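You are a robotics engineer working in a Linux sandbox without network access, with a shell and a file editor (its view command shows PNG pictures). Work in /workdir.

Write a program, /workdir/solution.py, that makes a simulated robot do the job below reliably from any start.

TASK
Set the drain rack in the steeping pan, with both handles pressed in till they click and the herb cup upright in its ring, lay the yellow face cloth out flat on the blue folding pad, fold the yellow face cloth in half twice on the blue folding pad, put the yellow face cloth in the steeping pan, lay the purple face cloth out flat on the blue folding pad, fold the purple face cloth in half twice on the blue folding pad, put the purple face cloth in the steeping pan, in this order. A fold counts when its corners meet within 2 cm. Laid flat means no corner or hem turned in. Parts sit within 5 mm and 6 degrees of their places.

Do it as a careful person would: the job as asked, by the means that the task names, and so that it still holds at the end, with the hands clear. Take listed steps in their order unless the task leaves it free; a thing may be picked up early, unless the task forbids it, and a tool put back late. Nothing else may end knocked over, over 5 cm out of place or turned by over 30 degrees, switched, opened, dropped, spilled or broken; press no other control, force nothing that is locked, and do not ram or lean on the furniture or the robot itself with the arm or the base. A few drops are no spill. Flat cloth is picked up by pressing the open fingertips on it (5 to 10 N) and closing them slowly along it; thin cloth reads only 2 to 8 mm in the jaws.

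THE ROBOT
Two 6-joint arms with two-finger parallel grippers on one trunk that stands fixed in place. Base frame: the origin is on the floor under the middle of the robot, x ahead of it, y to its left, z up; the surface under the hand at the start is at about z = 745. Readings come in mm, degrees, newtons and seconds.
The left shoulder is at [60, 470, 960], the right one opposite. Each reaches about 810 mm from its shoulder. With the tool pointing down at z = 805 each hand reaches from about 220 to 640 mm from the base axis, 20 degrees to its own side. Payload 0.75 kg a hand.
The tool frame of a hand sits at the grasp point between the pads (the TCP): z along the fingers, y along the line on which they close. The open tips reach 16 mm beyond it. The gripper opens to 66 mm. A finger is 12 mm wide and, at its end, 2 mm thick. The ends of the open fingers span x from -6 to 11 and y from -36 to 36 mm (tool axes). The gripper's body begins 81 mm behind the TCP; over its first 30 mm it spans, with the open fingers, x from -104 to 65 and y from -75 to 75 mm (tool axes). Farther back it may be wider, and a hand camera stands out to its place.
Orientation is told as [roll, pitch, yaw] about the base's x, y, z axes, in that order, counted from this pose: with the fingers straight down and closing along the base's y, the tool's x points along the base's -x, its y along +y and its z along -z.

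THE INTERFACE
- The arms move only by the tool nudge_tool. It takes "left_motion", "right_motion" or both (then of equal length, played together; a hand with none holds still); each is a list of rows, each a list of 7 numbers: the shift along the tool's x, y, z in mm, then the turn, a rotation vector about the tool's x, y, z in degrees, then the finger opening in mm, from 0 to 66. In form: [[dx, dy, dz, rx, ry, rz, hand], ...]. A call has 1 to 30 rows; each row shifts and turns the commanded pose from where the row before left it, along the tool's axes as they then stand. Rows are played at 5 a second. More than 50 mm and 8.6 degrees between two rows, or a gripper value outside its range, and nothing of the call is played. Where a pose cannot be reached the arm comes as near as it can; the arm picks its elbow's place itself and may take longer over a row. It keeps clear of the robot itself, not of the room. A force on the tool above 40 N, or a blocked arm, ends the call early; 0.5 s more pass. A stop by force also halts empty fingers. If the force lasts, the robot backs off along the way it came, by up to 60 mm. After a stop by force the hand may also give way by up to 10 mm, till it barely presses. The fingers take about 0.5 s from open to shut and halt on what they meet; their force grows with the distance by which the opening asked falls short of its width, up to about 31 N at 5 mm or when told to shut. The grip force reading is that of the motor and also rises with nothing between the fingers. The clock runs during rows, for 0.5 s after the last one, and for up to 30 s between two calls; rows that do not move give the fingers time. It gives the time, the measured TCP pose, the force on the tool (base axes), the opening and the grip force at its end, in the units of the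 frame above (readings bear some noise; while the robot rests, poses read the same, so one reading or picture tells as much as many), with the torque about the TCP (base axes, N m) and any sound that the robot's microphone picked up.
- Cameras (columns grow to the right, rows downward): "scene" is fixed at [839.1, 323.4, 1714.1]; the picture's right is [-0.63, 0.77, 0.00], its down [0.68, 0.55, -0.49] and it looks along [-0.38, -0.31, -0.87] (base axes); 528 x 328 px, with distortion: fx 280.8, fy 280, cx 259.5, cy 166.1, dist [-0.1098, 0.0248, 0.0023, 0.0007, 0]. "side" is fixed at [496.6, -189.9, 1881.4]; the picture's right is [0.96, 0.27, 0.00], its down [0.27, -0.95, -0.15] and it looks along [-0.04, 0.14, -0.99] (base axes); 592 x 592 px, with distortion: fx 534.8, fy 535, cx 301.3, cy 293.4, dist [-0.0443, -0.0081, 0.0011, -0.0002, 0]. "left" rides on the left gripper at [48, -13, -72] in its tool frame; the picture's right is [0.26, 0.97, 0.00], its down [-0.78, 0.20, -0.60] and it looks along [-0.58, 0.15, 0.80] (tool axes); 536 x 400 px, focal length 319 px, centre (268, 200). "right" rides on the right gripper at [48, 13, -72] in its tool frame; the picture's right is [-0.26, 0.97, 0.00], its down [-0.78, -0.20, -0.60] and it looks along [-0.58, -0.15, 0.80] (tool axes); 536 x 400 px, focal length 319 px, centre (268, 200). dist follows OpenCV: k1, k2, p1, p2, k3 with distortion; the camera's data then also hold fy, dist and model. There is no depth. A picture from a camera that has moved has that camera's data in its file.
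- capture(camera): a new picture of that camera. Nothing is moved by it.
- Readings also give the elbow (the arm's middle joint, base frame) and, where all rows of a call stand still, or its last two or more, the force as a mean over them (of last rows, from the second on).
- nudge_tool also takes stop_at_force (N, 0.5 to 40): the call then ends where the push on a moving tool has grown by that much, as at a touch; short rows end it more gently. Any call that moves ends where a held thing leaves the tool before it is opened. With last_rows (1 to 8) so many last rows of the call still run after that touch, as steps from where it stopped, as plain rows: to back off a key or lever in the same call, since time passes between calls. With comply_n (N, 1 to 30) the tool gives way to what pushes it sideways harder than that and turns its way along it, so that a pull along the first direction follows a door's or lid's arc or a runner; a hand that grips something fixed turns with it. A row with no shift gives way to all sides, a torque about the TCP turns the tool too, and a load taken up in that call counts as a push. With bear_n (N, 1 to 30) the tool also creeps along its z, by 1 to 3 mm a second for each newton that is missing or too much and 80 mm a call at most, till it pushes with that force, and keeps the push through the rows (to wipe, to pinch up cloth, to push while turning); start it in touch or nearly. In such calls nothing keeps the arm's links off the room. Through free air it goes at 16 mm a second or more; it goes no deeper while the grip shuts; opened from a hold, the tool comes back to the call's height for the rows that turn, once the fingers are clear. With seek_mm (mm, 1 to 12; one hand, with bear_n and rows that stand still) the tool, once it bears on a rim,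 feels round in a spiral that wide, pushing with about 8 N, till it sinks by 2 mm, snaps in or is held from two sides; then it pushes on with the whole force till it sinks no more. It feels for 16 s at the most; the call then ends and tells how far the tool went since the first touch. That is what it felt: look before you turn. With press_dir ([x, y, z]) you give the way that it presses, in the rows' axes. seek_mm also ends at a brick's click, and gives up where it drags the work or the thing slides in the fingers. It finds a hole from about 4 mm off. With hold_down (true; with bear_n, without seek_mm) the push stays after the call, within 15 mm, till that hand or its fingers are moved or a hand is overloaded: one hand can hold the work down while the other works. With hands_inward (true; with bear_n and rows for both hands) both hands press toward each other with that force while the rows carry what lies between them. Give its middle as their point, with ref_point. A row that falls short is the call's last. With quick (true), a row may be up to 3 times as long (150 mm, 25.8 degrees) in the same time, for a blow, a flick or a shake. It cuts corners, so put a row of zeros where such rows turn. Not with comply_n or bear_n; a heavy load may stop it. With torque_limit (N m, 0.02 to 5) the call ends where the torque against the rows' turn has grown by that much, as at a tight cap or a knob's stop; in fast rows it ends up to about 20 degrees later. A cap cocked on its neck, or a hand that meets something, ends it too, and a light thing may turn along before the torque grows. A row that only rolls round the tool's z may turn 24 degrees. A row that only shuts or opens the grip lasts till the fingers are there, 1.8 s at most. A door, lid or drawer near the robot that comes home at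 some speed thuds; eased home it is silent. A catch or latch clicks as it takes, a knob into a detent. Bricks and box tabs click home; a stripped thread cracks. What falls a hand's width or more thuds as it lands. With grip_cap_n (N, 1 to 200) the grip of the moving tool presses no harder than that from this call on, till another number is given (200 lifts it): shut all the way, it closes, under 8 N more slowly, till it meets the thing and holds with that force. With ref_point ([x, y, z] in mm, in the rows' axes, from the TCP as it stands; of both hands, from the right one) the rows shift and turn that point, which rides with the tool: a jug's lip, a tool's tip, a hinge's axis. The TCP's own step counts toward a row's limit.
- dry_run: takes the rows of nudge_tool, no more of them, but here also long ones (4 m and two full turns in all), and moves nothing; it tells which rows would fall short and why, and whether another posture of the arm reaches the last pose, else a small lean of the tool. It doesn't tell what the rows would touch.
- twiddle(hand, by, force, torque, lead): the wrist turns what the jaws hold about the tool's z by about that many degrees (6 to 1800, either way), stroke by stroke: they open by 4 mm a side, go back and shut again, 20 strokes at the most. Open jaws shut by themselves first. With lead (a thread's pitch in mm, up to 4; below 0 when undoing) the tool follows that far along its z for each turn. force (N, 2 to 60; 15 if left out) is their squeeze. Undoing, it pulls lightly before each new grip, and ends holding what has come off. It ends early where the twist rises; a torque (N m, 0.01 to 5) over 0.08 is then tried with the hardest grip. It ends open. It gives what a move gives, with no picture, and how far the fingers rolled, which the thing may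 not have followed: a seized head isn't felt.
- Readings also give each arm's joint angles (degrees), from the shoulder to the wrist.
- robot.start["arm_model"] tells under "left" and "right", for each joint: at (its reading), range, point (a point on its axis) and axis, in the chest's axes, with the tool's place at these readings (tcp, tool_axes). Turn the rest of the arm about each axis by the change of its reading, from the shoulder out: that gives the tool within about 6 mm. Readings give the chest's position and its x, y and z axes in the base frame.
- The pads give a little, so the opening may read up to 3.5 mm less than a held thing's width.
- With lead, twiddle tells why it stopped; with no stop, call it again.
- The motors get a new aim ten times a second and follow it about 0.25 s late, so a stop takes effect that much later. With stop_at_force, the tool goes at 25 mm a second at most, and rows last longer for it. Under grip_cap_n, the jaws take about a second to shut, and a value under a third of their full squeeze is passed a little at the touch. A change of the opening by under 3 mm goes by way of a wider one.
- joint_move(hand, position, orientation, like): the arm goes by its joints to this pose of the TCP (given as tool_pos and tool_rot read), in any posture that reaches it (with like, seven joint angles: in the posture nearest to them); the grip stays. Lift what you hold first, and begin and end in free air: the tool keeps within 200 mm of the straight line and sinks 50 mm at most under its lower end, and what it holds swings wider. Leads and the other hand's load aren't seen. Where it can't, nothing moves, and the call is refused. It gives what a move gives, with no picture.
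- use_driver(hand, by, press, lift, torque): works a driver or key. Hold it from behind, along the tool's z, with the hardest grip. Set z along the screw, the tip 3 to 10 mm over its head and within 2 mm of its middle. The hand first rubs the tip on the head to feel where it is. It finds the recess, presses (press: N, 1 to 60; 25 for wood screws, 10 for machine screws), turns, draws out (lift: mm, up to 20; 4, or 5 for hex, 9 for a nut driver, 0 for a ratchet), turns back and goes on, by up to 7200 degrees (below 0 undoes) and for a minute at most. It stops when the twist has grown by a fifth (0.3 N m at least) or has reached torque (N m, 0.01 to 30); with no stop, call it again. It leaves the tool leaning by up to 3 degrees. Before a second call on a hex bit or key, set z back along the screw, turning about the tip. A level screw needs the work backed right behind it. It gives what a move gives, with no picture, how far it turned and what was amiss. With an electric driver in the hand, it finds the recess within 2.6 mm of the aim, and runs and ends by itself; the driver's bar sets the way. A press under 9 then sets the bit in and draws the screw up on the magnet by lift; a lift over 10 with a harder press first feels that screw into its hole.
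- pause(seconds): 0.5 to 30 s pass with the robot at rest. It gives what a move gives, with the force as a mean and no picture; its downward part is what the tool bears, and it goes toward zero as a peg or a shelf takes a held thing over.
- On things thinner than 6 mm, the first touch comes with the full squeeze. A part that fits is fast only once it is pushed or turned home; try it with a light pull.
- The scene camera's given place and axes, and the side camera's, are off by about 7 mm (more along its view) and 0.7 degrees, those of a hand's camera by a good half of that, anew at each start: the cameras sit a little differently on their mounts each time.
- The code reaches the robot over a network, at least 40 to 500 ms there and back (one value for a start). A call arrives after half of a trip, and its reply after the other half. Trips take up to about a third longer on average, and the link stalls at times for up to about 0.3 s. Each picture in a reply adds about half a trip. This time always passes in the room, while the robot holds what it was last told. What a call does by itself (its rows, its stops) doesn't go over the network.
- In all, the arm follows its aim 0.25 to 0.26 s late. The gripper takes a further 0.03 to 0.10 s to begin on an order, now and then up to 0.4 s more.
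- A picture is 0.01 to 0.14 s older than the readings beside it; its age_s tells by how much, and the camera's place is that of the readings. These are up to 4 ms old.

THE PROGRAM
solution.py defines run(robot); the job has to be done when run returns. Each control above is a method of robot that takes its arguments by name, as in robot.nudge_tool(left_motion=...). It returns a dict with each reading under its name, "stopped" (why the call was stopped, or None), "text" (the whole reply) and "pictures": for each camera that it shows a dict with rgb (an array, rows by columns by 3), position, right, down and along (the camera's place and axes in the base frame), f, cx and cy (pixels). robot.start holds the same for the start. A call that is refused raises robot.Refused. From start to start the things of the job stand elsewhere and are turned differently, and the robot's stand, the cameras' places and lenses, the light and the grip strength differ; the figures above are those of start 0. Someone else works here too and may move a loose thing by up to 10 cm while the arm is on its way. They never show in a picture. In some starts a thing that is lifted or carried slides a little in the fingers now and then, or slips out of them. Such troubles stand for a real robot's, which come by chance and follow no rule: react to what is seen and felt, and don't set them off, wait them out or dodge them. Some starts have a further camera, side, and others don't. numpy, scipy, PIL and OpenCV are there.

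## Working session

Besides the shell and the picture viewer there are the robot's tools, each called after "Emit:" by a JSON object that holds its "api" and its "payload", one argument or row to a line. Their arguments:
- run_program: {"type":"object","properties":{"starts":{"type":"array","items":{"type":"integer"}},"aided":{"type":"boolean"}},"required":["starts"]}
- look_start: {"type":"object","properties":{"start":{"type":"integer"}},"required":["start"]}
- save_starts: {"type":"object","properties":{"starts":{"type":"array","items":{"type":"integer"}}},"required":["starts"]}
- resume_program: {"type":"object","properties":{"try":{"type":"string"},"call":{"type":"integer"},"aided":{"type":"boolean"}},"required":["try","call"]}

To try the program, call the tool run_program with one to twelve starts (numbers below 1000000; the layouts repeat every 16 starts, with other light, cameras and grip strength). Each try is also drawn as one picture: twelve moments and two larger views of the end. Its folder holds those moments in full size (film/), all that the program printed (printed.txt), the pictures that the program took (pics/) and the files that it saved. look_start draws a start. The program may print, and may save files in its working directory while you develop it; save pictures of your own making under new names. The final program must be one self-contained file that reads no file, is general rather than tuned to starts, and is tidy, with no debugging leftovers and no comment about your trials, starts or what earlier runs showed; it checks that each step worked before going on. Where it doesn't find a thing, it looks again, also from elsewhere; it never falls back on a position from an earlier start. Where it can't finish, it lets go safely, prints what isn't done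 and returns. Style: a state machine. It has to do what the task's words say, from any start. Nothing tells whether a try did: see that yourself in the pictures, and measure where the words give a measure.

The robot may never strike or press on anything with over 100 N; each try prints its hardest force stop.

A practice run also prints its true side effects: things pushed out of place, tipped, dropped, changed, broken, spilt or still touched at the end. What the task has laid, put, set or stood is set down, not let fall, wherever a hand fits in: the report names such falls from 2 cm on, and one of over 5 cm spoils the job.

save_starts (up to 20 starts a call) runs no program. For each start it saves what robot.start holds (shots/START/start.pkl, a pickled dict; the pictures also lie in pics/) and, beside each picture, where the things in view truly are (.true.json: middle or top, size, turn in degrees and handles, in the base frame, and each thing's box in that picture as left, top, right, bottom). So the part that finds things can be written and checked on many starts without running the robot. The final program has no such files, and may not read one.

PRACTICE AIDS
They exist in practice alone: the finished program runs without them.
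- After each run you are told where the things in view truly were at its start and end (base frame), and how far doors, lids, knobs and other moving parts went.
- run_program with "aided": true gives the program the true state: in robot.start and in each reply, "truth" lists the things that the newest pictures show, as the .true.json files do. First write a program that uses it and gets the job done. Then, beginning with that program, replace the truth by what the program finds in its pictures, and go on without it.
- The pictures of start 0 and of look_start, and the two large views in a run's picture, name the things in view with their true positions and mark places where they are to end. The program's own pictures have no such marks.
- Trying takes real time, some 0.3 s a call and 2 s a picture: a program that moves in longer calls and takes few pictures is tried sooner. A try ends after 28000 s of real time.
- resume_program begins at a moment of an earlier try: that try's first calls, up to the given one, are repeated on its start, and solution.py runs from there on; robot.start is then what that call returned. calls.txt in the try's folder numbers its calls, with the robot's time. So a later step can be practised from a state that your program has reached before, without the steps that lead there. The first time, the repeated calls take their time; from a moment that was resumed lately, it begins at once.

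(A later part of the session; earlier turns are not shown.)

```bash
cd /workdir; cat src/60_assembly.py src/70_cloth_vision.py
```

```text
# ---------------------------------------------------------------- the rack, its handles and the cup

PIN_LENGTH, RING_DEPTH = 18.0, 12.0
SEATED_TOP = UP * (HANDLE_LENGTH - PIN_LENGTH)
KNOB_MIDDLE = UP * -9.0
CARRY_Z = 852.0
PECKS = np.array([(0, 0), (0, 0), (0, 2), (0, -2), (2.5, 0), (-2.5, 0), (2.5, 2.5), (-2.5, -2.5), (2.5, -2.5), (-2.5, 2.5),
                  (5, 0), (-5, 0)]) @ np.eye(2, 3)
DIP = ((9, 4, -5, -10, 52), (9, 4, -5, -10, 31), (9, 4, 2, -10, 30), (9, 2, 1.5, -8, 18), (9, 0, 0, 3, 12),
       (3, 0, 0, 2, 6), (0, 0, 0, 0, -3))
SURVEY_POINTS = ((330, -500), (330, -330), (350, -170), (370, 0), (520, -200), (520, -500))


class Setback(Exception):
    """A step did not work; the state machine looks again and retries."""


class Part:
    """What the hand needs to know of an upright round part."""

    def __init__(self, name, field, profiles, length, width, depth, press):
        self.name, self.field, self.profiles = name, field, profiles
        self.length, self.width, self.depth, self.press = length, width, depth, press

    def fit(self, pictures, top, reach):
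        """The place of its top when it stands upright near a place, and how clearly it shows."""
        pose, score = fit_round([(picture, WORLD) for picture in pictures], self.field, self.profiles[:1],
                                Pose(top, np.eye(3)), (*reach, 0, 0))
        return pose.p, score

    def in_hand(self, pictures, held):
        """Its pose in the hand: the one given, unless the pictures show that it has slid or swung."""
        views = [(picture, picture.tool) for picture in pictures]
        same = fit_round(views, self.field, self.profiles, held, (1.5, 1, 1.5, 1.5, 2))[1]
        other, score = fit_round(views, self.field, self.profiles, held, (8, 1.5, 10, 2, 45))
        return other if score > 1.15 * same + 0.02 else held


HANDLE = Part("handle", blackness, (KNOB, *SHANK), HANDLE_LENGTH, 28.0, PIN_LENGTH, 18.0)
HERB_CUP = Part("herb cup", greenness, (CUP,), CUP_HEIGHT, 36.0, RING_DEPTH, 2.0)


class Assembly:
    """Sets the rack in the pan and fits its parts, all with the right hand."""

    def __init__(self, body, rack):
        self.body, self.hand = body, body.right
        self.rack, self.pan, self.cup, self.knobs = rack, None, None, []
        self.seated = [False, False]
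        self.ring_votes, self.taken_at = [], None

    def see_rack(self, picture, trust=5.0):
        seen = locate_rack(picture, self.rack.p[2], self.rack, trust)
        if seen is not None:
            self.rack = turned_like(seen, self.rack)
            self.ring_votes.append([ring_relief(picture, pose) for pose in (self.rack, self.rack @ HALF_TURN)])
        return seen is not None

    def rack_stays(self, picture):
        """False if the holes that a near picture shows are not where the rack was seen."""
        seen = locate_rack(picture, self.rack.p[2], self.rack, 1000)
        return seen is None or np.abs(turned_like(seen, self.rack).apply(SOCKETS) - self.rack.apply(SOCKETS)).max(1).min() < 4

    def ring(self):
        here, there = np.nanmedian(np.vstack([self.ring_votes, np.zeros(2)]), 0)
        return (self.rack if here > there else self.rack @ HALF_TURN).apply(RING)

    def seat_of(self, index):
        return self.rack.apply(SOCKETS[index] + SEATED_TOP)

    def rack_in_pan(self):
        if self.pan is None:
            return False
        return norm((self.rack.p - self.pan.p)[:2]) < 12 and self.rack.p[2] < PAD_Z + 4 and self.rack.R[2, 2] > 0.9994

    def posts(self, *but):
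        """Everything that stands up from the bench, except at the places given."""
        posts = [(*top, 14) for top in self.knobs + [self.seat_of(i) for i in (0, 1) if self.seated[i]]]
        posts += [(*self.rack.apply(socket), 11) for socket in SOCKETS]
        posts += [(*self.cup, 18)] if self.cup is not None else []
        posts = [post for post in posts if all(norm(post[:2] - place[:2]) > 15 for place in but)]
        return posts + [(*point, 5) for point in self.pan.apply(rectangle(RIM_INNER + 4, RIM_Z - PAD_Z, 8)[0])]

    def view(self, point, distance=340.0, lean=-10.0, twist=0.0):
        hand = self.hand
        if hand.pose.p[2] < 900:
            self.body.go(hand, hand.pose.shifted(UP * (910 - hand.pose.p[2])), ease=False)
        self.body.go(hand, hand.viewpoint(point, distance, lean, 0, twist), speed=200, spin=36)
        return self.body.look(hand)

    def survey(self, shift=vec(0, 0)):
        """Look over the bench for the rack, the pan, the cup and the loose handles."""
        pictures = [self.view(vec(*(shift + point), 790)) for point in SURVEY_POINTS]
        if not any([self.see_rack(picture) for picture in pictures]):
            raise Setback("the rack was not seen")
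        pan, clearness = spot_pan(pictures)
        if clearness < 0.25:
            raise Setback("the pan was not seen")
        self.pan = fit_pan(pictures, pan)[0]
        (cup, score), = spot_uprights(pictures, greenness, 18, 797, 1)
        self.cup = vec(*cup[:2], TABLE_Z + CUP_HEIGHT) if score > 0.35 else None
        self.knobs = [vec(*place[:2], TABLE_Z + HANDLE_LENGTH + 2)
                      for place, score in spot_uprights(pictures, blackness, 14, 805, 5)
                      if score > 0.45 and (np.abs(self.rack.inverse().apply(place)[:2]) > RACK_HALF).any()]
        self.knobs = self.knobs[:self.seated.count(False)]

    def take(self, part, top, target):
        """Pick a part up for a place; gives its top's pose in the hand, and the azimuth for that place."""
        body, hand, opening = self.body, self.hand, part.width + 22
        posts = self.posts(top, target)
        pictures = [self.view(top, 210, -18)]
        top, score = part.fit(pictures, top, (12, 12, 0))
        if score < 0.3:
            raise Setback(f"the {part.name} is no longer where it was seen")
        lean, take, put = plan_transfer(hand, top + KNOB_MIDDLE, target + KNOB_MIDDLE, opening, posts)
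        R = tilted(take, lean)
        body.go(hand, gripping(top + UP * 60, R), gripping(top + UP * 28, R), opening=opening, speed=130)
        for stage in range(2):
            pictures.append(body.look(hand))
            top = part.fit(pictures, top, (3, 3, 3.5 - stage))[0]
            if part.fit(pictures[-1:], top, (1, 1, 0))[1] < 0.2:
                raise Setback(f"the {part.name} was moved")
            if stage == 0:
                body.go(hand, gripping(top + KNOB_MIDDLE, R), speed=60)
                body.settle({hand: gripping(top + KNOB_MIDDLE, R)})
        body.grip([hand], 0, 1.0)
        if abs(hand.opening - part.width + 1.5) > 4:
            raise Setback(f"the {part.name} was missed")
        self.taken_at = hand.pose
        held = hand.pose.inverse() @ Pose(top, turn(UP * take))
        held.p[1] = 0
        return held, put

    def carry(self, part, *poses, **options):
        """Move with a part in the hand; a stop by force is tried once more, since a stretched arm reads its own friction."""
        stopped = self.body.go(self.hand, *poses, **options)
        if stopped and self.hand.opening > part.width - 7 and "left the tool" not in stopped:
            ahead = int(np.argmin([norm(pose.p - self.hand.pose.p) for pose in poses]))
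            stopped = self.body.go(self.hand, *poses[ahead:], **dict(options, speed=50, spin=14))
        if stopped or self.hand.opening < part.width - 7:
            raise Setback(f"the {part.name} slipped or met something")

    def let_go(self):
        """After a setback: put back what the hand still holds, open, and rise."""
        body, hand = self.body, self.hand
        if self.taken_at is not None:
            body.grip([hand], 0, 0.4)
            if hand.opening > 15:
                high = max(hand.pose.p[2], self.taken_at.p[2] + 85)
                body.go(hand, *[Pose(vec(*pose.p[:2], high), pose.R) for pose in (hand.pose, self.taken_at)], speed=100)
                body.go(hand, self.taken_at, speed=50, free=False)
        self.release(max(hand.opening, 28))

    def release(self, width):
        self.taken_at = None
        self.body.grip([self.hand], width + 20, 0.6)
        self.body.go(self.hand, self.hand.pose.shifted(UP * 60), speed=100)

    def insert(self, part, top, mouth):
        """Take a part and set its foot into an opening of the rack."""
        body, hand = self.body, self.hand
        held, azimuth = self.take(part, top, mouth() + UP * (part.length - part.depth))

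        def over(height, aside=np.zeros(3)):
            upright = Pose(mouth() + UP * (part.length + height), turn(UP * azimuth))
            return upright.shifted(upright.R @ aside) @ held.inverse()

        def sunk():
            return over(0).p[2] - hand.pose.p[2]

        def lookout():
            sight = hand.mount.p + 330 * unit(TIP_MIDDLE - hand.mount.p)
            point = self.rack.p - over(0).R @ sight
            return Pose(level(point, max(point[2], over(CARRY_Z - mouth()[2]).p[2])), over(0).R)

        self.carry(part, Pose(level(hand.pose.p, lookout().p[2]), hand.pose.R), lookout(), speed=130)
        pictures = [body.look(hand)]
        self.see_rack(pictures[0])
        self.carry(part, over(CARRY_Z - mouth()[2]), over(25), speed=110)
        body.heard = ""
        for aside in PECKS:
            pictures = [pictures[-1], body.look(hand)]
            if not self.rack_stays(pictures[-1]):
                raise Setback("the rack was moved")
            held = part.in_hand(pictures, held)
            self.carry(part, over(8, aside), speed=60, spin=14)
            body.settle({hand: over(8, aside)})
            body.go(hand, over(-10, aside), speed=18, free=False, ease=False)
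            if 1.8 < sunk() < 6:
                body.go(hand, *[over(-11, aside + vec(0, side, 0)) for side in (2, -2, 0)], speed=8, free=False, ease=False)
            if sunk() >= 6:
                break
            self.carry(part, over(40), speed=60)
            pictures.append(body.look(hand))
            self.carry(part, over(18), speed=60)
        else:
            raise Setback(f"the {part.name} did not find its hole")
        for lead in np.arange(min(part.press, 6), part.press + 1, 4):
            body.go(hand, over(-part.depth - lead, aside), speed=25, free=False, ease=False)
            if "snap" in body.heard:
                break
        body.go(hand, hand.pose, free=False)
        self.release(part.width)

    def press_on(self, top):
        """Push a knob down with the shut fingertips."""
        body, hand = self.body, self.hand
        R = hand.pose.R
        body.go(hand, Pose(top + UP * 15 - R @ TIP_MIDDLE, R), opening=0)
        for lead in (8, 14, 19):
            body.go(hand, Pose(top - UP * lead - R @ TIP_MIDDLE, R), speed=25, free=False, ease=False)
            if "snap" in body.heard:
                break
        body.go(hand, hand.pose.shifted(UP * 70), opening=OPEN)

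    def fit_handle(self):
        if not self.knobs:
            raise Setback("no loose handle was seen")
        index = min((i for i in (0, 1) if not self.seated[i]), key=lambda i: norm(self.seat_of(i) - self.hand.shoulder))
        self.knobs.sort(key=lambda top: norm(top - self.rack.p))
        self.insert(HANDLE, self.knobs.pop(0), lambda: self.rack.apply(SOCKETS[index]))
        if "snap" not in self.body.heard:
            self.press_on(self.seat_of(index))
        if "snap" not in self.body.heard:
            raise Setback("the handle did not click")
        self.seated[index] = True

    def fit_cup(self):
        if self.cup is None:
            raise Setback("the herb cup was not seen")
        self.insert(HERB_CUP, self.cup, self.ring)
        self.cup = self.ring() + UP * (CUP_HEIGHT - RING_DEPTH)

    def plan_carry(self, index):
        """A grasp on a seated handle that closes along the rack, in the rack's frame, and the rack's pose in the pan."""
        hand, knob = self.hand, SOCKETS[index] + SEATED_TOP + KNOB_MIDDLE
        posts = self.posts(self.seat_of(index))
        plans = []
        for home in (self.pan, self.pan @ HALF_TURN):
            for azimuth in (0, 180):
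                for skew in (-10, 0, 10):
                    for lean in range(-10, 56, 5):
                        grasp = gripping(knob, tilted(azimuth + skew, lean))
                        score = merit(hand, self.rack @ grasp, 48, posts, 10) + merit(hand, home @ grasp, 48, posts, 90)
                        plans.append((score - 0.1 * abs(lean) - 0.5 * abs(skew), len(plans), grasp, home))
        return max(plans)[2:]

    def set_rack(self):
        """Carry the rack by one handle, and dip it into the pan far corner first."""
        body, hand, index = self.body, self.hand, self.seated.index(True)
        views = [self.view(self.pan.apply(vec(0, along, 40)), 330, -20, twist) for along, twist in ((-50, 20), (50, -20))]
        self.pan, clearness = fit_pan(views, self.pan)
        if clearness < 0.2:
            raise Setback("the pan is no longer where it was seen")
        if not self.see_rack(self.view((self.rack.p + self.seat_of(index)) / 2, 300, 0)):
            raise Setback("the rack is no longer where it was seen")
        grasp, home = self.plan_carry(index)
        body.go(hand, (self.rack @ grasp).shifted(UP * 100), (self.rack @ grasp).shifted(UP * 30), opening=48)
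        knob, score = HANDLE.fit([body.look(hand)], self.seat_of(index), (5, 5, 0))
        if score < 0.3:
            raise Setback("the rack was moved")
        self.rack = self.rack.shifted(knob - self.seat_of(index))
        body.go(hand, self.rack @ grasp, speed=60)
        body.settle({hand: self.rack @ grasp})
        body.grip([hand], 0, 1.0)
        self.taken_at, grasp = hand.pose, self.rack.inverse() @ hand.pose
        level = Pose(vec(*self.rack.p[:2], PAD_Z + 85), turn(UP * bearing(self.rack.R[:, 0])))
        self.carry(HANDLE, level @ grasp, home.shifted(UP * 85) @ grasp, speed=110, spin=26)
        self.rack = hand.pose @ grasp.inverse()
        knob = self.seat_of(index)
        if self.see_rack(body.look(hand), trust=100) and norm(self.seat_of(index) - knob) < 9:
            self.rack = self.rack.shifted((knob - self.seat_of(index)) * (0.5, 0.5, 1))
            grasp = self.rack.inverse() @ hand.pose
        far, way = 1 - 2 * index, []
        corner = vec(RACK_HALF[0], far * RACK_HALF[1], 6)
        for pitch, roll, aside, ahead, height in DIP:
            R = turn([-far * pitch, 0, 0]) @ turn([0, roll, 0])
            way.append(home @ Pose(corner + vec(aside, far * ahead, height) - R @ corner, R) @ grasp)
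        self.carry(HANDLE, way[0], speed=70, spin=14)
        self.carry(HANDLE, *way[1:], speed=30, spin=7, free=False, ease=False)
        self.rack = hand.pose @ grasp.inverse()
        self.release(HANDLE.width)
        if not self.see_rack(self.view(self.rack.p, 300, -15)) or not self.rack_in_pan():
            raise Setback("the rack does not sit in the pan")
        self.pan = self.rack


# ---------------------------------------------------------------- seeing a cloth

TOP_VIEW = Chart(vec(530, 0), vec(340, 720), 2.0)
CLOTH_Z = PAD_Z + 2
SIDE = 277.0


def robot_mask(picture):
    """The pixels that the robot's arms and fingers may cover."""
    mask = np.zeros(picture.rgb.shape[:2], np.uint8) if picture.tool is None else finger_mask(picture).astype(np.uint8)
    for *centre, radius in picture.balls:
        ray = centre - picture.pose.p
        if ray @ picture.pose.R[:, 2] > radius:
            across = Rotation.align_vectors([unit(ray)], [UP])[0].apply(circle(np.zeros(3), radius, 12))
            cv2.fillConvexPoly(mask, np.clip(picture.project(centre + across), -3000, 3000).astype(np.int32), 1)
    return mask > 0


def colour_field(picture, colour):
    """Above zero where a pixel has the colour, and NaN where the robot hides what is there."""
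    field = likeness(cv2.GaussianBlur(picture.rgb, (0, 0), 0.7), colour)
    return np.where(robot_mask(picture) & (field < 0.3), np.nan, field)


def enclosed(points):
    return cv2.contourArea(np.array(points)[:, :2].astype(np.float32))


class Corner:
    """A bend of an outline: where its edges meet, which way it points, and how like a cloth's own corner it is."""

    def __init__(self, rim, index):
        arms = [rim[(index + way * np.arange(3, 21)) % len(rim)] for way in (1, -1)]
        middles = [arm.mean(0) for arm in arms]
        ways = [unit(arm[-7:].mean(0) - arm[:7].mean(0)) for arm in arms]
        meeting = middles[0] + ways[0] * np.linalg.lstsq(np.transpose(ways), middles[1] - middles[0], rcond=1e-3)[0][0]
        bow = max(np.abs(np.cross(arm - middle, way)).max() for arm, middle, way in zip(arms, middles, ways))
        self.index = index
        self.angle = abs(angle_about(UP, *ways))
        self.outward = -unit(ways[0] + ways[1])
        self.bluntness = np.linalg.norm(rim - meeting, axis=1).min()
        self.point = meeting if self.bluntness < 6 else rim[index]
        self.neatness = math.exp(-((self.angle - 90) / 22) ** 2 - (self.bluntness / 10) ** 2 - (bow / 5) ** 2)


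class Patch:
    """The part of the worktop that has a colour in all pictures that show it."""

    def __init__(self, pictures, colour, z=CLOTH_Z):
        points = TOP_VIEW.points(z)
        field = np.fmin.reduce([sample(colour_field(picture, colour), picture.project(points)) for picture in pictures])
        mask = opened(np.nan_to_num(field, nan=-1) > 0, 1)
        mask = ndimage.binary_fill_holes(largest(cv2.morphologyEx(mask.astype(np.uint8), cv2.MORPH_CLOSE, disc(2))))
        self.cells = points[mask]
        self.area = len(self.cells) * TOP_VIEW.step ** 2
        self.unseen = points[mask & ndimage.binary_dilation(np.isnan(field) & ~mask, iterations=2)]
        self.inside = TOP_VIEW.step * (ndimage.distance_transform_edt(mask) - ndimage.distance_transform_edt(~mask))
        self.found = self.area > 2500
        if self.found:
            self.middle = self.cells.mean(0)
            self.rim = self.trace(mask, z)
            self.corners = [Corner(self.rim, index) for index in self.bends()]

    @staticmethod
    def trace(mask, z):
        """The outline, anticlockwise and in steps of 2 mm."""
        cells = max(cv2.findContours(mask.astype(np.uint8), cv2.RETR_EXTERNAL, cv2.CHAIN_APPROX_NONE)[0], key=len)[::-1, 0]
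        xy = ndimage.gaussian_filter1d(TOP_VIEW.place(cells), 1, axis=0, mode="wrap")
        run = np.cumsum(np.linalg.norm(xy - np.roll(xy, 1, 0), axis=1))
        steps = np.arange(0, run[-1], 2.0)
        return np.column_stack([*(np.interp(steps, run, part, period=run[-1]) for part in xy.T), np.full(len(steps), z)])

    def bends(self):
        ahead, back = (np.roll(self.rim, shift, 0) - self.rim for shift in (-13, 13))
        angles = np.degrees(np.arctan2(np.cross(ahead, back)[:, 2], (ahead * back).sum(1))) % 360
        return np.flatnonzero((angles == ndimage.minimum_filter1d(angles, 27, mode="wrap")) & (angles < 150))

    def depth(self, points):
        """How far points lie inside the outline."""
        return np.nan_to_num(sample(self.inside, TOP_VIEW.cell(points)), nan=-99)

    def stray(self, a, b):
        """How far the outline strays from the straight line between two corners, by the way round that strays less."""
        away = np.abs(np.cross(np.roll(self.rim, -a.index, 0) - a.point, unit(b.point - a.point))[:, 2])
        return min(part.max() for part in np.split(away, [(b.index - a.index) % len(away)]))

    def quad(self):
        """The four corners that span the most of it, anticlockwise from the near right one; None if it has fewer."""
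        four = max(itertools.combinations(self.corners, 4), key=lambda four: enclosed([c.point for c in four]), default=None)
        if four is None:
            return None
        first = int(np.argmin([corner.point[0] + corner.point[1] for corner in four]))
        return four[first:] + four[:first]

    def lies_flat(self):
        """True if the outline is a whole square with four sharp corners."""
        quad = self.quad()
        if quad is None or min(corner.neatness for corner in quad) < 0.45:
            return False
        points = np.array([corner.point for corner in quad])
        sides = np.linalg.norm(points - np.roll(points, 1, 0), axis=1)
        return sides.min() > max(0.95 * sides.max(), 0.88 * SIDE) and self.area > 0.95 * np.mean(np.sort(sides)[1:]) ** 2


def hanging_length(picture, colour, top):
    """How far a cloth hangs down from the point where it is held."""
    rows, columns = np.nonzero(opened(np.nan_to_num(colour_field(picture, colour), nan=-1) > 0.2, 2))
    if len(rows) < 50:
        return 0.0
    rays = picture.rays(np.column_stack([columns, rows]))
    points = picture.pose.p + rays * ((rays[:, :2] @ (top - picture.pose.p)[:2]) / (rays[:, :2] ** 2).sum(1))[:, None]
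    near = np.linalg.norm((points - top)[:, :2], axis=1) < 130
    return float(top[2] - points[near, 2].min(initial=top[2]))


def find_pad(pictures):
    """The pose of the blue pad, or None unless its outline shows whole."""
    patch = Patch(pictures, "blue", PAD_Z)
    if patch.area < 30000:
        return None
    centre, size, angle = cv2.minAreaRect(patch.rim[:, :2].astype(np.float32))
    if np.abs(vec(*size) - PAD_HALF.sum()).max() > 25:
        return None
    return Pose(vec(*centre, PAD_Z), turn(UP * wrap(angle, 90)))
```

```bash
cd /workdir; cat exp/hook.py exp/ch.py exp/c5.py; cat ex.sh cl; cat tmp/s4.py; cat tmp/tx.py
```

```text
import pickle, time, json, os, sys
_LOG=open('dev.log','w',buffering=1)
def say(*a):
    print(*[np.round(x,1).tolist() if isinstance(x,(np.ndarray,float,np.floating)) else x for x in a],file=_LOG)
class Spy:
    def __init__(self,robot):
        self._r=robot; self.start=robot.start; self.Refused=robot.Refused; self.n=0; self.last=robot.start; self.t0=time.time()
    def __getattr__(self,name):
        def f(**kw):
            r=getattr(self._r,name)(**kw); self.n+=1
            if 'clock' in r: self.last=r
            self.truth=r.get('truth',getattr(self,'truth',None))
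            extra=[l for l in r['text'].split('\n') if l!=r.get('stopped') and not l.startswith(('left_','right_','chest','clock','right joints','left joints','taken','stops so far'))]
            if extra or r.get('stopped'): say('   #',self.n,name,r.get('clock'),r.get('stopped'),extra)
            return r
        return f
_look=Body.look; _np=[0]
def _look2(self,source,tag=''):
    p=_look(self,source); _np[0]+=1; p.n=self.robot.n
    os.makedirs('P',exist_ok=True)
    d=dict(rgb=cv2.imencode('.png',p.rgb)[1],p=p.pose.p,R=p.pose.R,K=p.K,dist=p.dist,cam=source if isinstance(source,str) else source.side,tag=tag or getattr(self,'tag',''),truth=self.robot.truth,balls=p.balls,
           hands={h.side:dict(p=h.pose.p,R=h.pose.R,rp=h.reading.p,rR=h.reading.R,opening=h.opening,errors=h.errors,mp=h.mount.p,mR=h.mount.R) for h in self.hands},clock=self.robot.last['clock'],real=time.time()-self.robot.t0)
    pickle.dump(d,open('P/%04d.pkl'%self.robot.n,'wb'))
    return p
Body.look=_look2
def things(b,name): return [t for t in (b.robot.truth or b.robot.start['truth']) if t['name']==name]
def show(b,h,tag=''):
    say(f'[{b.robot.n}] t={b.robot.last["clock"]} real={time.time()-b.robot.t0:.0f}',tag,h.side,'pos',h.pose.p,'err',h.pose.p-h.goal.p,'F',h.force,'open',h.opening,'ff',b.robot.last[h.side+'_finger_force'])
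def full_calib(b):
    for h in b.hands: b.reset(h,parked(h))
    rack=Pose(rough_pad(b.look('scene')),np.eye(3)); S=[]
    for h in (b.right,b.left):
        s,rack=gather_sights(b,h,rack); S+=s; b.go(h,parked(h),speed=200,spin=36)
    t=time.time(); ok=calibrate(b.hands,S); rack=S[-1][1].pose@S[-1][2]; say('calib',ok,len(S),time.time()-t,rack.p,rotvec(rack.R))
    rel=np.array([[ring_relief(p,p.pose@r),ring_relief(p,p.pose@r@HALF_TURN)] for _,p,r in S]); say((rel*100).round().T)
    for h in b.hands: say(h.errors)
    b.sights=S
    return rack if np.nanmedian(rel[:,0])>np.nanmedian(rel[:,1]) else rack@HALF_TURN
def cloth(b,k):
    return sorted(things(b,'face cloth'),key=lambda t:t['centre'][0])[k]
def tip_pose(point,R): return Pose(point-R@TIP_MIDDLE,R)
def brief(b,names=('drain rack','lifting handle','herb cup','steeping pan')):
    say('   T',' | '.join(f"{t['name'][:6]} {[int(x) for x in t['centre']]} y{t['yaw']:.0f} t{t['tilt']}" for t in (b.robot.truth or []) if t['name'] in names))
def traced(cls,*names):
    for n in names:
        def mk(f,n):
            def g(self,*a,**k):
                b=getattr(self,'body',self); old=getattr(b,'tag',''); b.tag=n; say(f'> {n} [{b.robot.n}] t={b.robot.last["clock"]} real={time.time()-b.robot.t0:.0f}')
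                try: return f(self,*a,**k)
                except Setback as e: say('SETBACK',n,e); raise
                finally: b.tag=old
            return g
        setattr(cls,n,mk(getattr(cls,n),n))
def logged(name,fmt=lambda r:r):
    f=globals()[name]
    def g(*a,**k):
        r=f(*a,**k); x=fmt(r); say('   ',name,*(x if isinstance(x,tuple) else (x,))); return r
    globals()[name]=g
def assemble(b,rack):
    A=Assembly(b,rack)
    for _,p,r in b.sights: A.see_rack(p)
    fresh=False; bad=0
    for k in range(10):
        try:
            if not fresh: A.survey(); fresh=True; say(*A.knobs,A.cup,A.pan.p)
            if not any(A.seated): A.fit_handle()
            elif not A.rack_in_pan(): A.set_rack(); say('rack',A.rack.p,rotvec(A.rack.R),'pan',A.pan.p,rotvec(A.pan.R))
            elif not all(A.seated): A.fit_handle()
            else: A.fit_cup(); break
        except Setback as e:
            fresh=False; A.let_go(); bad+=1
            if bad>2: break
    return A
def start_no(): return int(os.getcwd().split('start')[-1])
def tcloth(b,k,cam=None):
    """truth of yellow (0) / purple (1), tracked by exclusion"""
    if cam: b.look(cam,'truth')
    T=things(b,'face cloth')
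    if not hasattr(b,'home'):
        b.home=[np.array(t['centre']) for t in sorted([t for t in b.robot.start['truth'] if t['name']=='face cloth'],key=lambda t:t['centre'][0])]
    T=[t for t in T if norm(np.array(t['centre'])-b.home[1-k])>4]
    return T[0] if T else None
def tsay(b,k,cam=None,tag=''):
    t=tcloth(b,k,cam)
    if t is None: say('  C none'); return None
    c=np.array(t['own_corners'])
    say('  C',tag,c.astype(int).tolist(),'sides',np.linalg.norm(c-np.roll(c,-1,0),axis=1).astype(int).tolist(),'open',str(t['lies_open']),'top',t['top_z'])
    return c

def resumed(robot,run):
    """Body for a resumed try: calibration from the earlier run's last picture"""
    import glob
    n=start_no(); s=pickle.load(open(f'/workdir/shots/{n}/start.pkl','rb'))
    now=robot.start; spy=Spy(robot); spy.start=dict(s,truth=pickle.load(open(sorted(glob.glob(f'/workdir/runs/{run}_start{n}/P/*.pkl'))[0],'rb'))['truth'])
    b=Body(spy); spy.last=now
    e=pickle.load(open(sorted(glob.glob(f'/workdir/runs/{run}_start{n}/P/*.pkl'))[-1],'rb'))
    r=robot.pause(seconds=0.5); spy.last=r
    for h in b.hands:
        h.errors=e['hands'][h.side]['errors']; h.take(r); h.command=h.reading; h.asked=OPEN if h.opening>20 else 0; h.goal=h.pose
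    return b

def gap(b):
    A,B=b.left.balls(),b.right.balls()
    return float((np.linalg.norm(A[:,None,:3]-B[None,:,:3],axis=2)-A[:,None,3]-B[None,:,3]).min())
def quiet_assembly(robot):
    traced(Assembly,'survey','fit_handle','set_rack','fit_cup')
    f=Part.in_hand
    def g(self,P,held):
        r=f(self,P,held)
        if r is not held: d=held.inverse()@r; say('   slid',d.p,rotvec(d.R))
        return r
    Part.in_hand=g
    b=Body(Spy(robot)); rack=full_calib(b); A=assemble(b,rack); A.view(A.pan.p); brief(b)
    for h in b.hands: b.reset(h,parked(h))
    say('ASSEMBLED',b.robot.n)
    return b,A
import traceback
traced(Laundry,'hang','spread','fold_once','fold_twice','stow','recover')
K={'yellow':0,'purple':1}
_pinch=Laundry.pinch
def pinch2(self,*plans):
    b=self.body; self.pressed={}
    try: _pinch(self,*plans)
    finally:
        for p in plans:
            h=p.hand
            if h in self.pressed: 
                say('  P',h.side[0],*(('corner',p.corner.point[:2].astype(int),int(p.corner.angle),'anchor',(p.anchor+self.pressed[h][0])[:2],'rel',int(wrap(p.azimuth+90-bearing(p.corner.outward),180)),'tab',int(p.tab)) if isinstance(p,Pinch) else ('scoop',)),'spot',p.spot[:2].astype(int),'az',int(p.azimuth),'span',int(p.span),'lean',p.lean,'off',self.pressed[h][0],'F',self.pressed[h][1].round(),'shut',self.shut_at[h]-p.spot,'jaw',h.opening)
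        if b.tag in('fold_once','fold_twice','stow'): b.look(plans[0].hand,'pinched'); tsay(b,K[self.colour],None,'pinched')
Laundry.pinch=pinch2
_lg=Laundry.let_go
def lg2(self,hands,*a):
    b=self.body
    if b.tag in('fold_once','fold_twice','stow','spread'):
        for h in hands: say('  E',h.side[0],h.tips,'err',h.pose.p-h.goal.p,'F',h.force.round(),'way',int(norm(hands[h][0])),'tilt',int(np.degrees(np.arccos(-h.pose.R[2,2]))),h.opening)
        if b.tag!='spread': b.look(h,b.tag+' end'); tsay(b,K[self.colour],None,'held')
    _lg(self,hands,*a)
Laundry.let_go=lg2
_fc=Laundry.find_corners
def fc2(self,g):
    r=_fc(self,g); say('  HEM',[x[:2].round(1).tolist() for x in r],'fallback',[a is b for a,b in zip(r,g)]); tsay(self.body,K[self.colour],None,'mid'); return r
Laundry.find_corners=fc2
def spread_of(c):
    D=np.linalg.norm(c[:,None,:2]-c[None,:,:2],axis=2); return int(D.max())
def insp(W,tag):
    b=W.body; b.tag=tag; p=W.inspect(); b.tag=''; q=p.quad()
    say(f'I [{b.robot.n}]',tag,'area',int(100*p.area/SIDE**2),'flat',p.lies_flat(),'unseen',len(p.unseen),q and [c.point[:2].astype(int).tolist() for c in q],q and [int(10*c.neatness) for c in q]); c=tsay(b,K[W.colour])
    if tag=='fold2' and c is not None: say('  SPREAD',spread_of(c))
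    return p
def attempt(W,f,*a):
    try: f(*a); return True
    except Setback as e: W.recover(); return False
def stowed(W,A=None):
    b=W.body; h=b.right; b.tag='stowed'; b.go(h,h.viewpoint(W.rack.p,330,-15),speed=200,spin=36,opening=OPEN); b.look(h); c=tsay(b,K[W.colour],None,'stowed'); b.tag=''; say('  SPREAD',spread_of(c))
    b.home[K[W.colour]]=np.array(tcloth(b,K[W.colour])['centre'])
def bench(robot,run,colour='yellow'):
    b=resumed(robot,run); b.tag=''
    for h in b.hands: b.reset(h,h.pose)
    b.look('side'); T=b.robot.truth; g=lambda n:[t for t in T+b.robot.start['truth'] if t['name']==n][0]
    pad=Pose(g('blue folding pad')['top'],np.eye(3)); r=g('drain rack'); rack=Pose(level(r['centre'],PAD_Z),turn(UP*r['yaw']))
    posts=[(*rack.apply(s+SEATED_TOP),14) for s in SOCKETS]+[(*level(g('herb cup')['centre'],817),18)]+[(*p,5) for p in rack.apply(rectangle(RIM_INNER+4,RIM_Z-PAD_Z,8)[0])]
    return b,Laundry(b,pad,colour,rack,posts)
def variant():
    import fcntl
    with open('/workdir/tmp/queue','r+') as f:
        fcntl.flock(f,fcntl.LOCK_EX); L=f.read().split('\n'); f.seek(0); f.truncate(); f.write('\n'.join(L[1:]))
    say('ASSEMBLED 0'); say('== cloth yellow',L[0],time.strftime('%H:%M:%S')); return eval('dict('+L[0]+')')
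F1=[dict(roll=40,roll_high=18,roll_still=-1,roll_way=65),dict(roll=40,roll_high=32,roll_still=0,roll_way=55),dict(roll=45,roll_high=44,roll_still=1,roll_way=30),dict(roll=28,roll_high=26,roll_still=0,roll_way=55)]
F2=[dict(end_share=.3,end_high=28,end_still=1),dict(end_share=.5,end_high=30,end_still=1),dict(end_share=.3,end_high=42,end_still=0),dict(end_share=.2,end_high=36,end_still=1)]
def do_cloth(b,pad,A,colour,below,cycle):
    n=start_no(); W=Laundry(b,pad,colour,A.rack,A.posts()); i,j=(n+cycle)%4,(n//4+n+cycle)%4
    W.__dict__.update(F1[i]); W.__dict__.update(F2[j]); say('== cloth',colour,'v1','ABCD'[i],'v2','abcd'[j])
    try:
        for k in range(12):
            p=insp(W,'open')
            if p.lies_flat() and W.on_pad(-3): break
            attempt(W,W.work_open)
        else: say('NOT FLAT'); return
        say('FLAT after',k)
        for f,tag,a in((W.fold_once,'fold1',()),(W.fold_twice,'fold2',()),(W.stow,None,(below,)))[:2 if below is None else 3]:
            if not attempt(W,f,*a):
                insp(W,'again')
                if not attempt(W,f,*a): return
            if tag: insp(W,tag)
        if below is not None: stowed(W); say('  ALL',[t['own_corners'] for t in things(b,'face cloth')])
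    except Exception: say(traceback.format_exc()[-500:])
def run(robot):
    try:
        b,A=quiet_assembly(robot); b.tag=''
        rough=rough_pad(b.look('scene'))
        b.travel({h:[h.viewpoint(rough,520,12)] for h in b.hands},speed=220,spin=38,opening=OPEN)
        pad=find_pad([b.look(h) for h in b.hands]); say('pad',pad and pad.p); pad=pad or Pose(rough,np.eye(3))
        for cycle,(colour,below) in enumerate((('yellow',None),('yellow',None),('yellow',0),('purple',22))): do_cloth(b,pad,A,colour,below,cycle)
    except Exception: say(traceback.format_exc()[-700:])
#!/bin/bash
cat src/[1-8]*.py exp/hook.py "$@" > solution.py; python3 -m py_compile solution.py; date
#!/bin/bash
# cl RUN START [pattern] [width]: cloth part of the log
sed -n '/ASSEMBLED/,$p' runs/$1_start$2/dev.log | grep -v "stops so far: [0-9]*, the hardest at [0-9]* N'\]$" | grep -E "${3:-.}" | sed -E 's/([0-9])\.[0-9]+/\1/g; s/real=[0-9]+//; s/, /,/g; s/\],\[/ /g; s/\[\[/[/g; s/\]\]/]/g; s/  +/ /g' | cut -c1-${4:-150}
import re,sys,glob,numpy as np
def cloths(run):
  for f in sorted(glob.glob(f'/workdir/runs/{run}_start*/dev.log'),key=lambda f:int(re.search(r'start(\d+)',f)[1])):
    s=re.search(r'start(\d+)',f)[1]
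    for part in open(f).read().split('ASSEMBLED')[-1].split('== cloth')[1:]:
        L=part.split('\n'); D=dict(s=s,head=L[0].strip(),P={},E={},Q={},n={}); tag=None; act=None
        for l in L:
            m=re.match(r'I \[(\d+)\] (\S+) area (\d+) flat (\w+) unseen (\d+) (\[\[.*\]\])?',l)
            if m: tag=m[2]; D['Q'][tag]=np.array(eval(m[6])) if m[6] else None; D['n'][tag]=int(m[1]); D[tag+'area']=int(m[3])
            m=re.match(r'> (\w+)',l)
            if m: act=m[1]; D['P'][act]=[]; D['E'][act]=[]
            m=re.match(r'  C (\w*) (\[\[.*\]\]) sides',l)
            if m: D[(act+'_'+m[1]) if m[1] in('pinched','held') else (m[1] or tag)]=np.array(eval(m[2]),float)
            if l.startswith('  P'): D['P'][act].append(l)
            if l.startswith('  E'): D['E'][act].append(l)
        if 'fold1' not in D: continue
        c=D['open']; far=np.argsort(-c[:,0])[:2]; near=np.argsort(c[:,0])[:2]
        D['ix']=[near[np.argmin(c[near,1])],far[np.argmin(c[far,1])],far[np.argmax(c[far,1])],near[np.argmax(c[near,1])]]  # Bf,Tf,Tm,Bm
        yield D
def sp(c): return int(np.linalg.norm(c[:,None,:2]-c[None,:,:2],axis=2).max())
if __name__=='__main__':
  for D in cloths(sys.argv[1]):
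    ix=D['ix']; g=lambda k:D[k][ix][:,:2].astype(int)
    o=g('open'); a=g('fold1'); s=f"{D['s']}{D['head'][0]} {' '.join(D['head'].split()[2::2])} flat ne({o[0,0]},{o[0,1]}) hems {o[3,1]-o[0,1]},{o[2,1]-o[1,1]} sk{o[3,0]-o[0,0]:+d} |F1 R{(a[1]-a[0]).tolist()} L{(a[2]-a[3]).tolist()}"
    for k in('fold2','stowed'):
        if k in D: b=g(k); s+=f" |{k[:2]} {(b[1:]-b[0]).tolist()} <{sp(D[k])}>"
    s+=' jaws '+','.join(l.split()[-1] for k in('fold_twice','stow') for l in D['P'].get(k,[]))
    print(s.replace(', ',',').replace('],[',' ').replace('[[','[').replace(']]',']'))
from dv import *
import sys,time
sys.path.insert(0,'/workdir/tmp'); from s4 import cloths
def weave(p,pts):
    g=np.log(np.nan_to_num(sample(p.rgb,p.project(pts)),nan=1).astype(np.float32).max(-1)+8)
    b=cv2.GaussianBlur(g,(0,0),1.0)-cv2.GaussianBlur(g,(0,0),4)
    return np.tanh(b/(2*np.median(np.abs(b))+1e-4)).astype(np.float32)
def grid(o,u,v,n): a,b=np.meshgrid(np.arange(-n,n+1),np.arange(-n,n+1)); return o+a[...,None]*u+b[...,None]*v
def find(p0,p1,corner,u,v,guess,U,V,z,inset=32,half=24,reach=45):
    T=weave(p0,grid(corner+inset*(u+v),u,v,half)); best=[]
    for ang in(-8,-4,0,4,8):
        R=turn(UP*ang); a,b=R@U,R@V; o=level(guess+inset*(U+V),z)
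        r=cv2.matchTemplate(weave(p1,grid(o,a,b,half+reach)),T,cv2.TM_CCOEFF_NORMED); j,i=np.unravel_index(r.argmax(),r.shape)
        best.append((float(r.max()),ang,o+(i-reach-inset)*a+(j-reach-inset)*b))
    return max(best,key=lambda b:b[0])
i=lambda v:str(np.round(v).astype(int).tolist()).replace(' ','')
for D in cloths('021'):
    if 'fold2' not in D: continue
    d=f"021_start{D['s']}"; N=D['n']; col={'y':'yellow','p':'purple'}[D['head'][0]]
    P0,P1,P2=[pics(d,N[k]-1,N[k]) for k in('open','fold1','fold2')]
    q=[level(c,752) for c in D['Q']['open']]; ix=D['ix']; s=D['s']+col[0]
    for k,near,side in((1,0,2),(2,3,1)):
        u,v=unit(q[near]-q[k]),unit(q[side]-q[k])
        r=max([find(a,b,q[k],u,v,q[near],-u,v,760) for a in P0 for b in P1],key=lambda r:r[0])
        s+=f" | {r[0]:.2f} {r[1]:2d} est{i((r[2]-D['fold1'][ix[near]])[:2])} err{i((r[2]-D['fold1'][ix[k]])[:2])}"
    u,v=unit(q[2]-q[3]),unit(q[0]-q[3])
    r=max([find(a,b,q[3],u,v,q[0],u,-v,772) for a in P0 for b in P2],key=lambda r:r[0])
    s+=f" || {r[0]:.2f} {r[1]:2d} est{i((r[2]-D['fold2'][ix[0]])[:2])} err{i((r[2]-D['fold2'][ix[3]])[:2])}"
    print(s)
```

```bash
cd /workdir; cat src/45_parts.py src/50_grasp.py src/35_colour.py; cat dv.py tmp/v.py
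```

```text
# ---------------------------------------------------------------- seeing the handles, the cup and the pan

HANDLE_LENGTH, CUP_HEIGHT = 67.0, 58.0
KNOB = ((0.0, 8.8), (-0.4, 10.6), (-1.4, 12.2), (-3.0, 13.3), (-4.9, 13.6), (-16.5, 13.6))
SHANK = (((-17.0, 4.9), (-45.0, 4.9)), ((-45.0, 7.8), (-48.0, 7.8)), ((-48.0, 5.0), (-66.0, 5.0), (-67.0, 4.0)))
CUP = ((0.0, 18.0), (-CUP_HEIGHT, 18.0))
FINGER_OUTLINE = np.array([(x, y + flare, z) for x in (-8, 13) for y, z, flare in
                           ((-1, 19, 0), (4, 19, 0), (-1, -55, 0), (4, -55, 62))])


def finger_mask(picture):
    """The pixels of a hand's picture that its own fingers cover."""
    mask = np.zeros(picture.rgb.shape[:2], np.uint8)
    for side in (-1, 1):
        points = picture.tool.apply((FINGER_OUTLINE + vec(0, picture.opening / 2, 0)) * (1, side, 1))
        cv2.fillConvexPoly(mask, cv2.convexHull(np.clip(picture.project(points), -3000, 3000).astype(np.int32)), 1)
    return mask > 0


def darkness(picture):
    return -np.log(cv2.GaussianBlur(picture.rgb.max(2).astype(np.float32), (0, 0), 0.7) + 8)


def blackness(picture):
    """Darkness that does not count where it has the colour of a cloth or of the cup."""
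    smooth = cv2.GaussianBlur(picture.rgb, (0, 0), 1.0)
    coloured = np.max([likeness(smooth, colour) for colour in ("yellow", "purple", "green")], 0) > 0.2
    return np.where(coloured, np.minimum(darkness(picture), -4.8), darkness(picture))


def greenness(picture):
    return 0.3 * likeness(cv2.GaussianBlur(picture.rgb, (0, 0), 0.7), "green")


def contour(picture, pose, profiles):
    """For each convex piece of a round thing: points along its free outline, and the normals there in the picture."""
    hulls = []
    for profile in profiles:
        points = np.vstack([circle(UP * z, radius, 36) for z, radius in profile])
        corners = cv2.convexHull(picture.project(pose.apply(points)).astype(np.float32), returnPoints=False).ravel()
        loop = points[np.append(corners, corners[0])]
        along = np.append(0, np.cumsum(np.linalg.norm(np.diff(loop, axis=0), axis=1)))
        points = np.column_stack([np.interp(np.linspace(0, along[-1], 40, endpoint=False), along, column) for column in loop.T])
        hulls.append((points, picture.project(pose.apply(points)).astype(np.float32)))
    result = []
    for points, pixels in hulls:
        normals = (np.roll(pixels, -1, 0) - np.roll(pixels, 1, 0)) @ np.array([[0, -1], [1, 0]])
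        normals *= np.sign(((pixels - pixels.mean(0)) * normals).sum()) / np.linalg.norm(normals, axis=1, keepdims=True)
        free = [all(cv2.pointPolygonTest(other, tuple(map(float, pixel)), True) < -1 for _, other in hulls[1:]
                    if other is not pixels) or not result for pixel in pixels]
        result.append((points[free], normals[free]))
    return result


def fit_round(views, field, profiles, pose, reach):
    """The pose of a round thing's top that fits its outline best, and how well it does.

    A view is a picture and the frame that the pose is given in. The field is higher on the first piece than round it;
    further pieces only differ from their ground. Reach bounds three shifts and two tilts along the pose's axes.
    """
    fields = [np.where(finger_mask(picture), np.nan, field(picture)) for picture, _ in views]
    reach, pivot = vec(*reach), UP * -9.0
    random = np.random.default_rng(0)
    best, trials = np.zeros(5), random.uniform(-1, 1, (4 ** np.count_nonzero(reach) * 4 + 300, 5))

    def poses(changes):
        spins = Rotation.from_rotvec(changes[:, 3:] * reach[3:] @ np.eye(2, 3), degrees=True).as_matrix()
        return pose.apply(changes[:, :3] * reach[:3] + pivot - spins @ pivot), pose.R @ spins

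    for gap in (2.0, 1.4, 1.0, 0.7, 0.6, 0.6):
        trials[0] = best
        tops, axes = poses(trials)
        scores = -0.03 * ((trials * (reach > 0)) ** 2).sum(1)
        for (picture, frame), values in zip(views, fields):
            camera = frame.inverse() @ picture.pose
            across = max(gap * picture.K[0, 0] / norm(tops[0] - camera.p), 1.2)
            for piece, (points, normals) in enumerate(contour(picture, frame @ Pose(tops[0], axes[0]), profiles)):
                pixels = picture.project(tops[:, None] + points @ axes.transpose(0, 2, 1), camera)
                contrast = np.nan_to_num(sample(values, pixels - across * normals) - sample(values, pixels + across * normals))
                gains = 0.5 * np.tanh(np.abs(contrast) / 0.25) if piece else np.tanh(contrast / 0.5)
                scores = scores + gains.sum(1) / 40 / len(views)
                if piece == 0 and len(profiles) > 1:
                    values = cv2.fillConvexPoly(values.copy(), (pixels[0] + 3 * normals).astype(np.int32), np.nan)
        elite = trials[np.argsort(-scores)[:max(12, len(trials) // 100)]]
        best = elite[0]
        trials = np.clip(random.multivariate_normal(best, np.cov(elite.T) + 1e-4 * np.eye(5), 400), -1, 1)
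    return Pose(*(part[0] for part in poses(best[None]))), float(scores.max())


BENCH = Chart(vec(490, -220), vec(260, 480), 2.0)
RIM_Z = 795.0
RIM_INNER, RIM_OUTER = vec(107.0, 147.0), vec(115.5, 155.5)


def level_view(picture, field, chart, z):
    return sample(np.where(finger_mask(picture), np.nan, field(picture)), picture.project(chart.points(z)))


def moved(image, shift):
    """The image's values at each cell plus a shift in cells."""
    return cv2.warpAffine(image, np.array([[1, 0, shift[0]], [0, 1, shift[1]]], float), image.shape[::-1],
                          flags=cv2.INTER_LINEAR | cv2.WARP_INVERSE_MAP, borderValue=np.nan)


def spot_uprights(pictures, field, radius, z, count):
    """The places on the bench where the pictures agree best on a round thing at this height, with scores."""
    total, views = np.zeros(BENCH.xy.shape[:2]), np.zeros(BENCH.xy.shape[:2])
    for picture in pictures:
        view = level_view(picture, field, BENCH, z)
        rings = np.array([np.tanh((moved(view, way * (radius - 3)) - moved(view, way * (radius + 7))) / 0.3)
                          for way in circle(np.zeros(3), 1 / BENCH.step, 16)])
        seen = np.isfinite(rings).sum(0) >= 14
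        rings = np.nan_to_num(rings)
        total += seen * np.minimum(rings[:8], rings[8:]).mean(0)
        views += seen
    score = total / (views + 0.3)
    found = []
    for _ in range(count):
        cell = np.unravel_index(np.argmax(score), score.shape)
        found.append((vec(*BENCH.xy[cell], z), float(score[cell])))
        score[np.linalg.norm(BENCH.xy - BENCH.xy[cell], axis=2) < 25] = -1
    return found


def spot_pan(pictures):
    """The pan's rough pose, from the light band of its rim, and how clearly that shows."""
    total, views = np.zeros(BENCH.xy.shape[:2], np.float32), np.zeros(BENCH.xy.shape[:2], np.float32)
    for picture in pictures:
        view = -level_view(picture, darkness, BENCH, RIM_Z)
        ridges = np.array([view - np.maximum(moved(view, way), moved(view, -way)) for way in circle(np.zeros(3), 3.5, 8)[:4]])
        total += np.nan_to_num(np.tanh(np.maximum(ridges.max(0), 0) / 0.1))
        views += np.isfinite(ridges).all(0)
    band = total / (views + 0.5)
    band -= cv2.GaussianBlur(band, (0, 0), 6)
    rim = rectangle((RIM_INNER + RIM_OUTER) / 2, step=2, corner=15)[0]
    ranked = []
    for yaw in np.arange(0, 180, 2.0):
        kernel = np.zeros((201, 201), np.float32)
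        cells = (100 + rim @ turn(UP * yaw).T / BENCH.step).round().astype(int)
        kernel[cells[:, 1], cells[:, 0]] = 1
        _, score, _, cell = cv2.minMaxLoc(cv2.filter2D(band, -1, kernel / kernel.sum(), borderType=cv2.BORDER_CONSTANT))
        ranked.append((score, yaw, cell))
    score, yaw, cell = max(ranked)
    return Pose(vec(*BENCH.place(cell), PAD_Z), turn(UP * yaw)), score


def fit_pan(pictures, pan, reach=6.0):
    """The pan's pose, with its origin on its floor, from both edges of its rim; also how clearly they show."""
    inner, outward = rectangle(RIM_INNER, RIM_Z - PAD_Z, 6, 15)
    outer = inner + outward * (RIM_OUTER - RIM_INNER)[0]
    offsets = np.arange(-reach - 8, reach + 8.1, 0.25)
    for _ in range(2):
        gains = np.zeros((len(inner), len(offsets)))
        for picture in pictures:
            light = -np.where(finger_mask(picture), np.nan, darkness(picture))
            facing = ((inner - pan.inverse().apply(picture.pose.p)) * outward).sum(1) > 30
            for edge, sign in ((inner, facing[:, None]), (outer, facing[:, None] - 1.0)):
                line = sample(light, picture.project(pan.apply(edge[:, None] + offsets[:, None] * outward[:, None])))
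                gains[:, 4:-4] += np.nan_to_num(np.tanh(sign * (line[:, 8:] - line[:, :-8]) / 0.2))
        lever = np.column_stack([outward[:, :2], np.cross(inner, outward)[:, 2] / 150])
        best = np.zeros(3)
        for span in (reach, reach / 5):
            trials = best + np.stack(np.meshgrid(*[np.linspace(-span, span, 13)] * 3), -1).reshape(-1, 3)
            columns = np.clip((trials @ lever.T - offsets[0]) / 0.25, 0, len(offsets) - 1).round().astype(int)
            scores = gains[np.arange(len(inner)), columns].mean(1)
            best = trials[np.argmax(scores)]
        pan = pan @ Pose(vec(*best[:2], 0), turn(UP * math.degrees(best[2] / 150)))
    return pan, float(scores.max()) / len(pictures)


# ---------------------------------------------------------------- choosing a grasp

PADS = vec(2.5, 0.0, 6.5)
HAND_BODY = np.array([(x, y, -81) for x in (-104, -60, 0, 65) for y in (-75, -35, 0, 35, 75)]
                     + [(x, y, -62) for x in (35, 65) for y in (-35, 0, 35)], float)
FINGER_BODY = np.array([(x * widen, flare * part, z) for x in (-6, 11) for part in (0, 0.5, 1)
                        for z, flare, widen in ((17, 3, 1), (8, 10, 1.1), (0, 17, 1.2), (-15, 28, 1.5), (-40, 40, 2))])


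def gripping(point, R):
    return Pose(point - R @ PADS, R)


def clearance(pose, opening, posts):
    """The least distance of the hand from the table and from posts given as (x, y, top, radius)."""
    fingers = FINGER_BODY + vec(0, opening / 2, 0)
    points = pose.apply(np.vstack([HAND_BODY, fingers, fingers * (1, -1, 1)]))
    posts = np.reshape(posts, (-1, 4))
    gaps = np.maximum(np.linalg.norm(points[:, None, :2] - posts[:, :2], axis=2) - posts[:, 3], points[:, 2:] - posts[:, 2])
    return min(gaps.min(initial=99), points[:, 2].min() - PAD_Z - PLATE_Z)


def merit(hand, pose, opening, posts, rise=30.0):
    """How well a pose suits: clear of things, within reach also a little higher, and not twisted far."""
    margin = min(hand.margin(pose), hand.margin(pose.shifted(UP * rise)))
    twist = abs(wrap(bearing(np.cross(pose.R[:, 1], UP)) - bearing(pose.p - hand.shoulder)))
    room = clearance(pose, opening, posts)
    strain = max(hand.stretch(pose.shifted(UP * rise)) - 540, 0)
    return min(room, 14) + 3 * min(room - 4, 0) + 4 * min(margin, 0) - 0.04 * twist - 0.15 * strain


def best_azimuth(hand, point, lean, opening, posts):
    outward = bearing(point - hand.shoulder)
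    return max((merit(hand, gripping(point, tilted(azimuth, lean)), opening, posts), azimuth)
               for azimuth in outward + np.arange(-120, 121, 10.0))


def plan_transfer(hand, source, target, opening, posts):
    """One lean and two azimuths for taking an upright thing at one place and setting it at another."""
    plans = []
    for lean in range(0, 51, 5):
        (first, take), (second, put) = (best_azimuth(hand, point, lean, opening, posts) for point in (source, target))
        plans.append((first + second - 0.3 * abs(lean - 15), lean, take, put))
    return max(plans)[1:]


# ---------------------------------------------------------------- colours and top views

TABLE_Z, PAD_Z = 745.0, 749.0
PAD_HALF = vec(185.0, 190.0)


def tints(rgb):
    """Red over green and blue over green as logarithms, and the brightness."""
    rgb = np.asarray(rgb, np.float32) + 3
    return np.log(rgb[..., 0] / rgb[..., 1]), np.log(rgb[..., 2] / rgb[..., 1]), rgb.max(-1) - 3


def likeness(rgb, colour):
    """How surely each pixel has the colour: above zero for yes."""
    red, blue, bright = tints(rgb)
    if colour == "yellow":
        margin = np.minimum((-blue - 0.98) / 0.5, (red + 0.08) / 0.2)
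    elif colour == "purple":
        margin = np.minimum((blue - 0.25) / 0.25, (red - 0.12) / 0.25)
    elif colour == "blue":
        margin = np.minimum((blue - red - 0.12) / 0.25, np.minimum(-red - 0.1, blue + 0.12) / 0.12)
    else:
        margin = np.minimum((-red - 0.14) / 0.2, (-blue - 0.4) / 0.2)
    return np.clip(np.minimum(margin, (bright - 14) / 10), -1, 1)


class Chart:
    """A grid of level cells over a part of the table; rows go with y and columns with x."""

    def __init__(self, centre, half, step):
        self.step = step
        self.origin = np.asarray(centre[:2], float) - half
        size = (2 * np.ones(2) * half / step).astype(int) + 1
        self.xy = self.origin + step * np.dstack(np.meshgrid(np.arange(size[0]), np.arange(size[1])))

    def points(self, z):
        return np.dstack([self.xy, np.full(self.xy.shape[:2], z)])

    def view(self, picture, z):
        return sample(picture.rgb, picture.project(self.points(z)))

    def cell(self, points):
        return (np.asarray(points)[..., :2] - self.origin) / self.step

    def place(self, cells):
        return self.origin + self.step * np.asarray(cells, float)


WORKTOP = Chart(vec(545, 0), vec(325, 700), 4.0)


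def largest(mask):
    count, labels, stats, _ = cv2.connectedComponentsWithStats(mask.astype(np.uint8))
    return labels == 1 + np.argmax(stats[1:, 4]) if count > 1 else np.zeros(mask.shape, bool)


def disc(radius):
    return cv2.getStructuringElement(cv2.MORPH_ELLIPSE, (2 * int(radius) + 1,) * 2)


def opened(mask, radius):
    return cv2.morphologyEx(mask.astype(np.uint8), cv2.MORPH_OPEN, disc(radius)) > 0


def rough_pad(picture):
    """The middle of the blue patch on the worktop, or None."""
    blue = opened(likeness(np.nan_to_num(WORKTOP.view(picture, PAD_Z)), "blue") > 0.2, 2)
    blue &= WORKTOP.xy[..., 0] > 265
    patch = largest(cv2.dilate(blue.astype(np.uint8), disc(12))) & blue
    if patch.sum() * WORKTOP.step ** 2 < 15000:
        return None
    xy = WORKTOP.xy[patch]
    return np.append(np.percentile(xy, [1, 99], axis=0).mean(0), PAD_Z)
from dev import *
for f in sorted(glob.glob('/workdir/src/[2-9]*.py')): exec(open(f).read())
from dv import *
import sys
run,lo,hi=sys.argv[1],int(sys.argv[2]),int(sys.argv[3])
cam=sys.argv[4].split(',') if len(sys.argv)>4 and sys.argv[4]!='-' else None
P=pics(run,lo,hi,cam)
cols=int(sys.argv[5]) if len(sys.argv)>5 else 4
w=int(sys.argv[6]) if len(sys.argv)>6 else 380
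showp(P[:24],cols,w); print(len(P))
```

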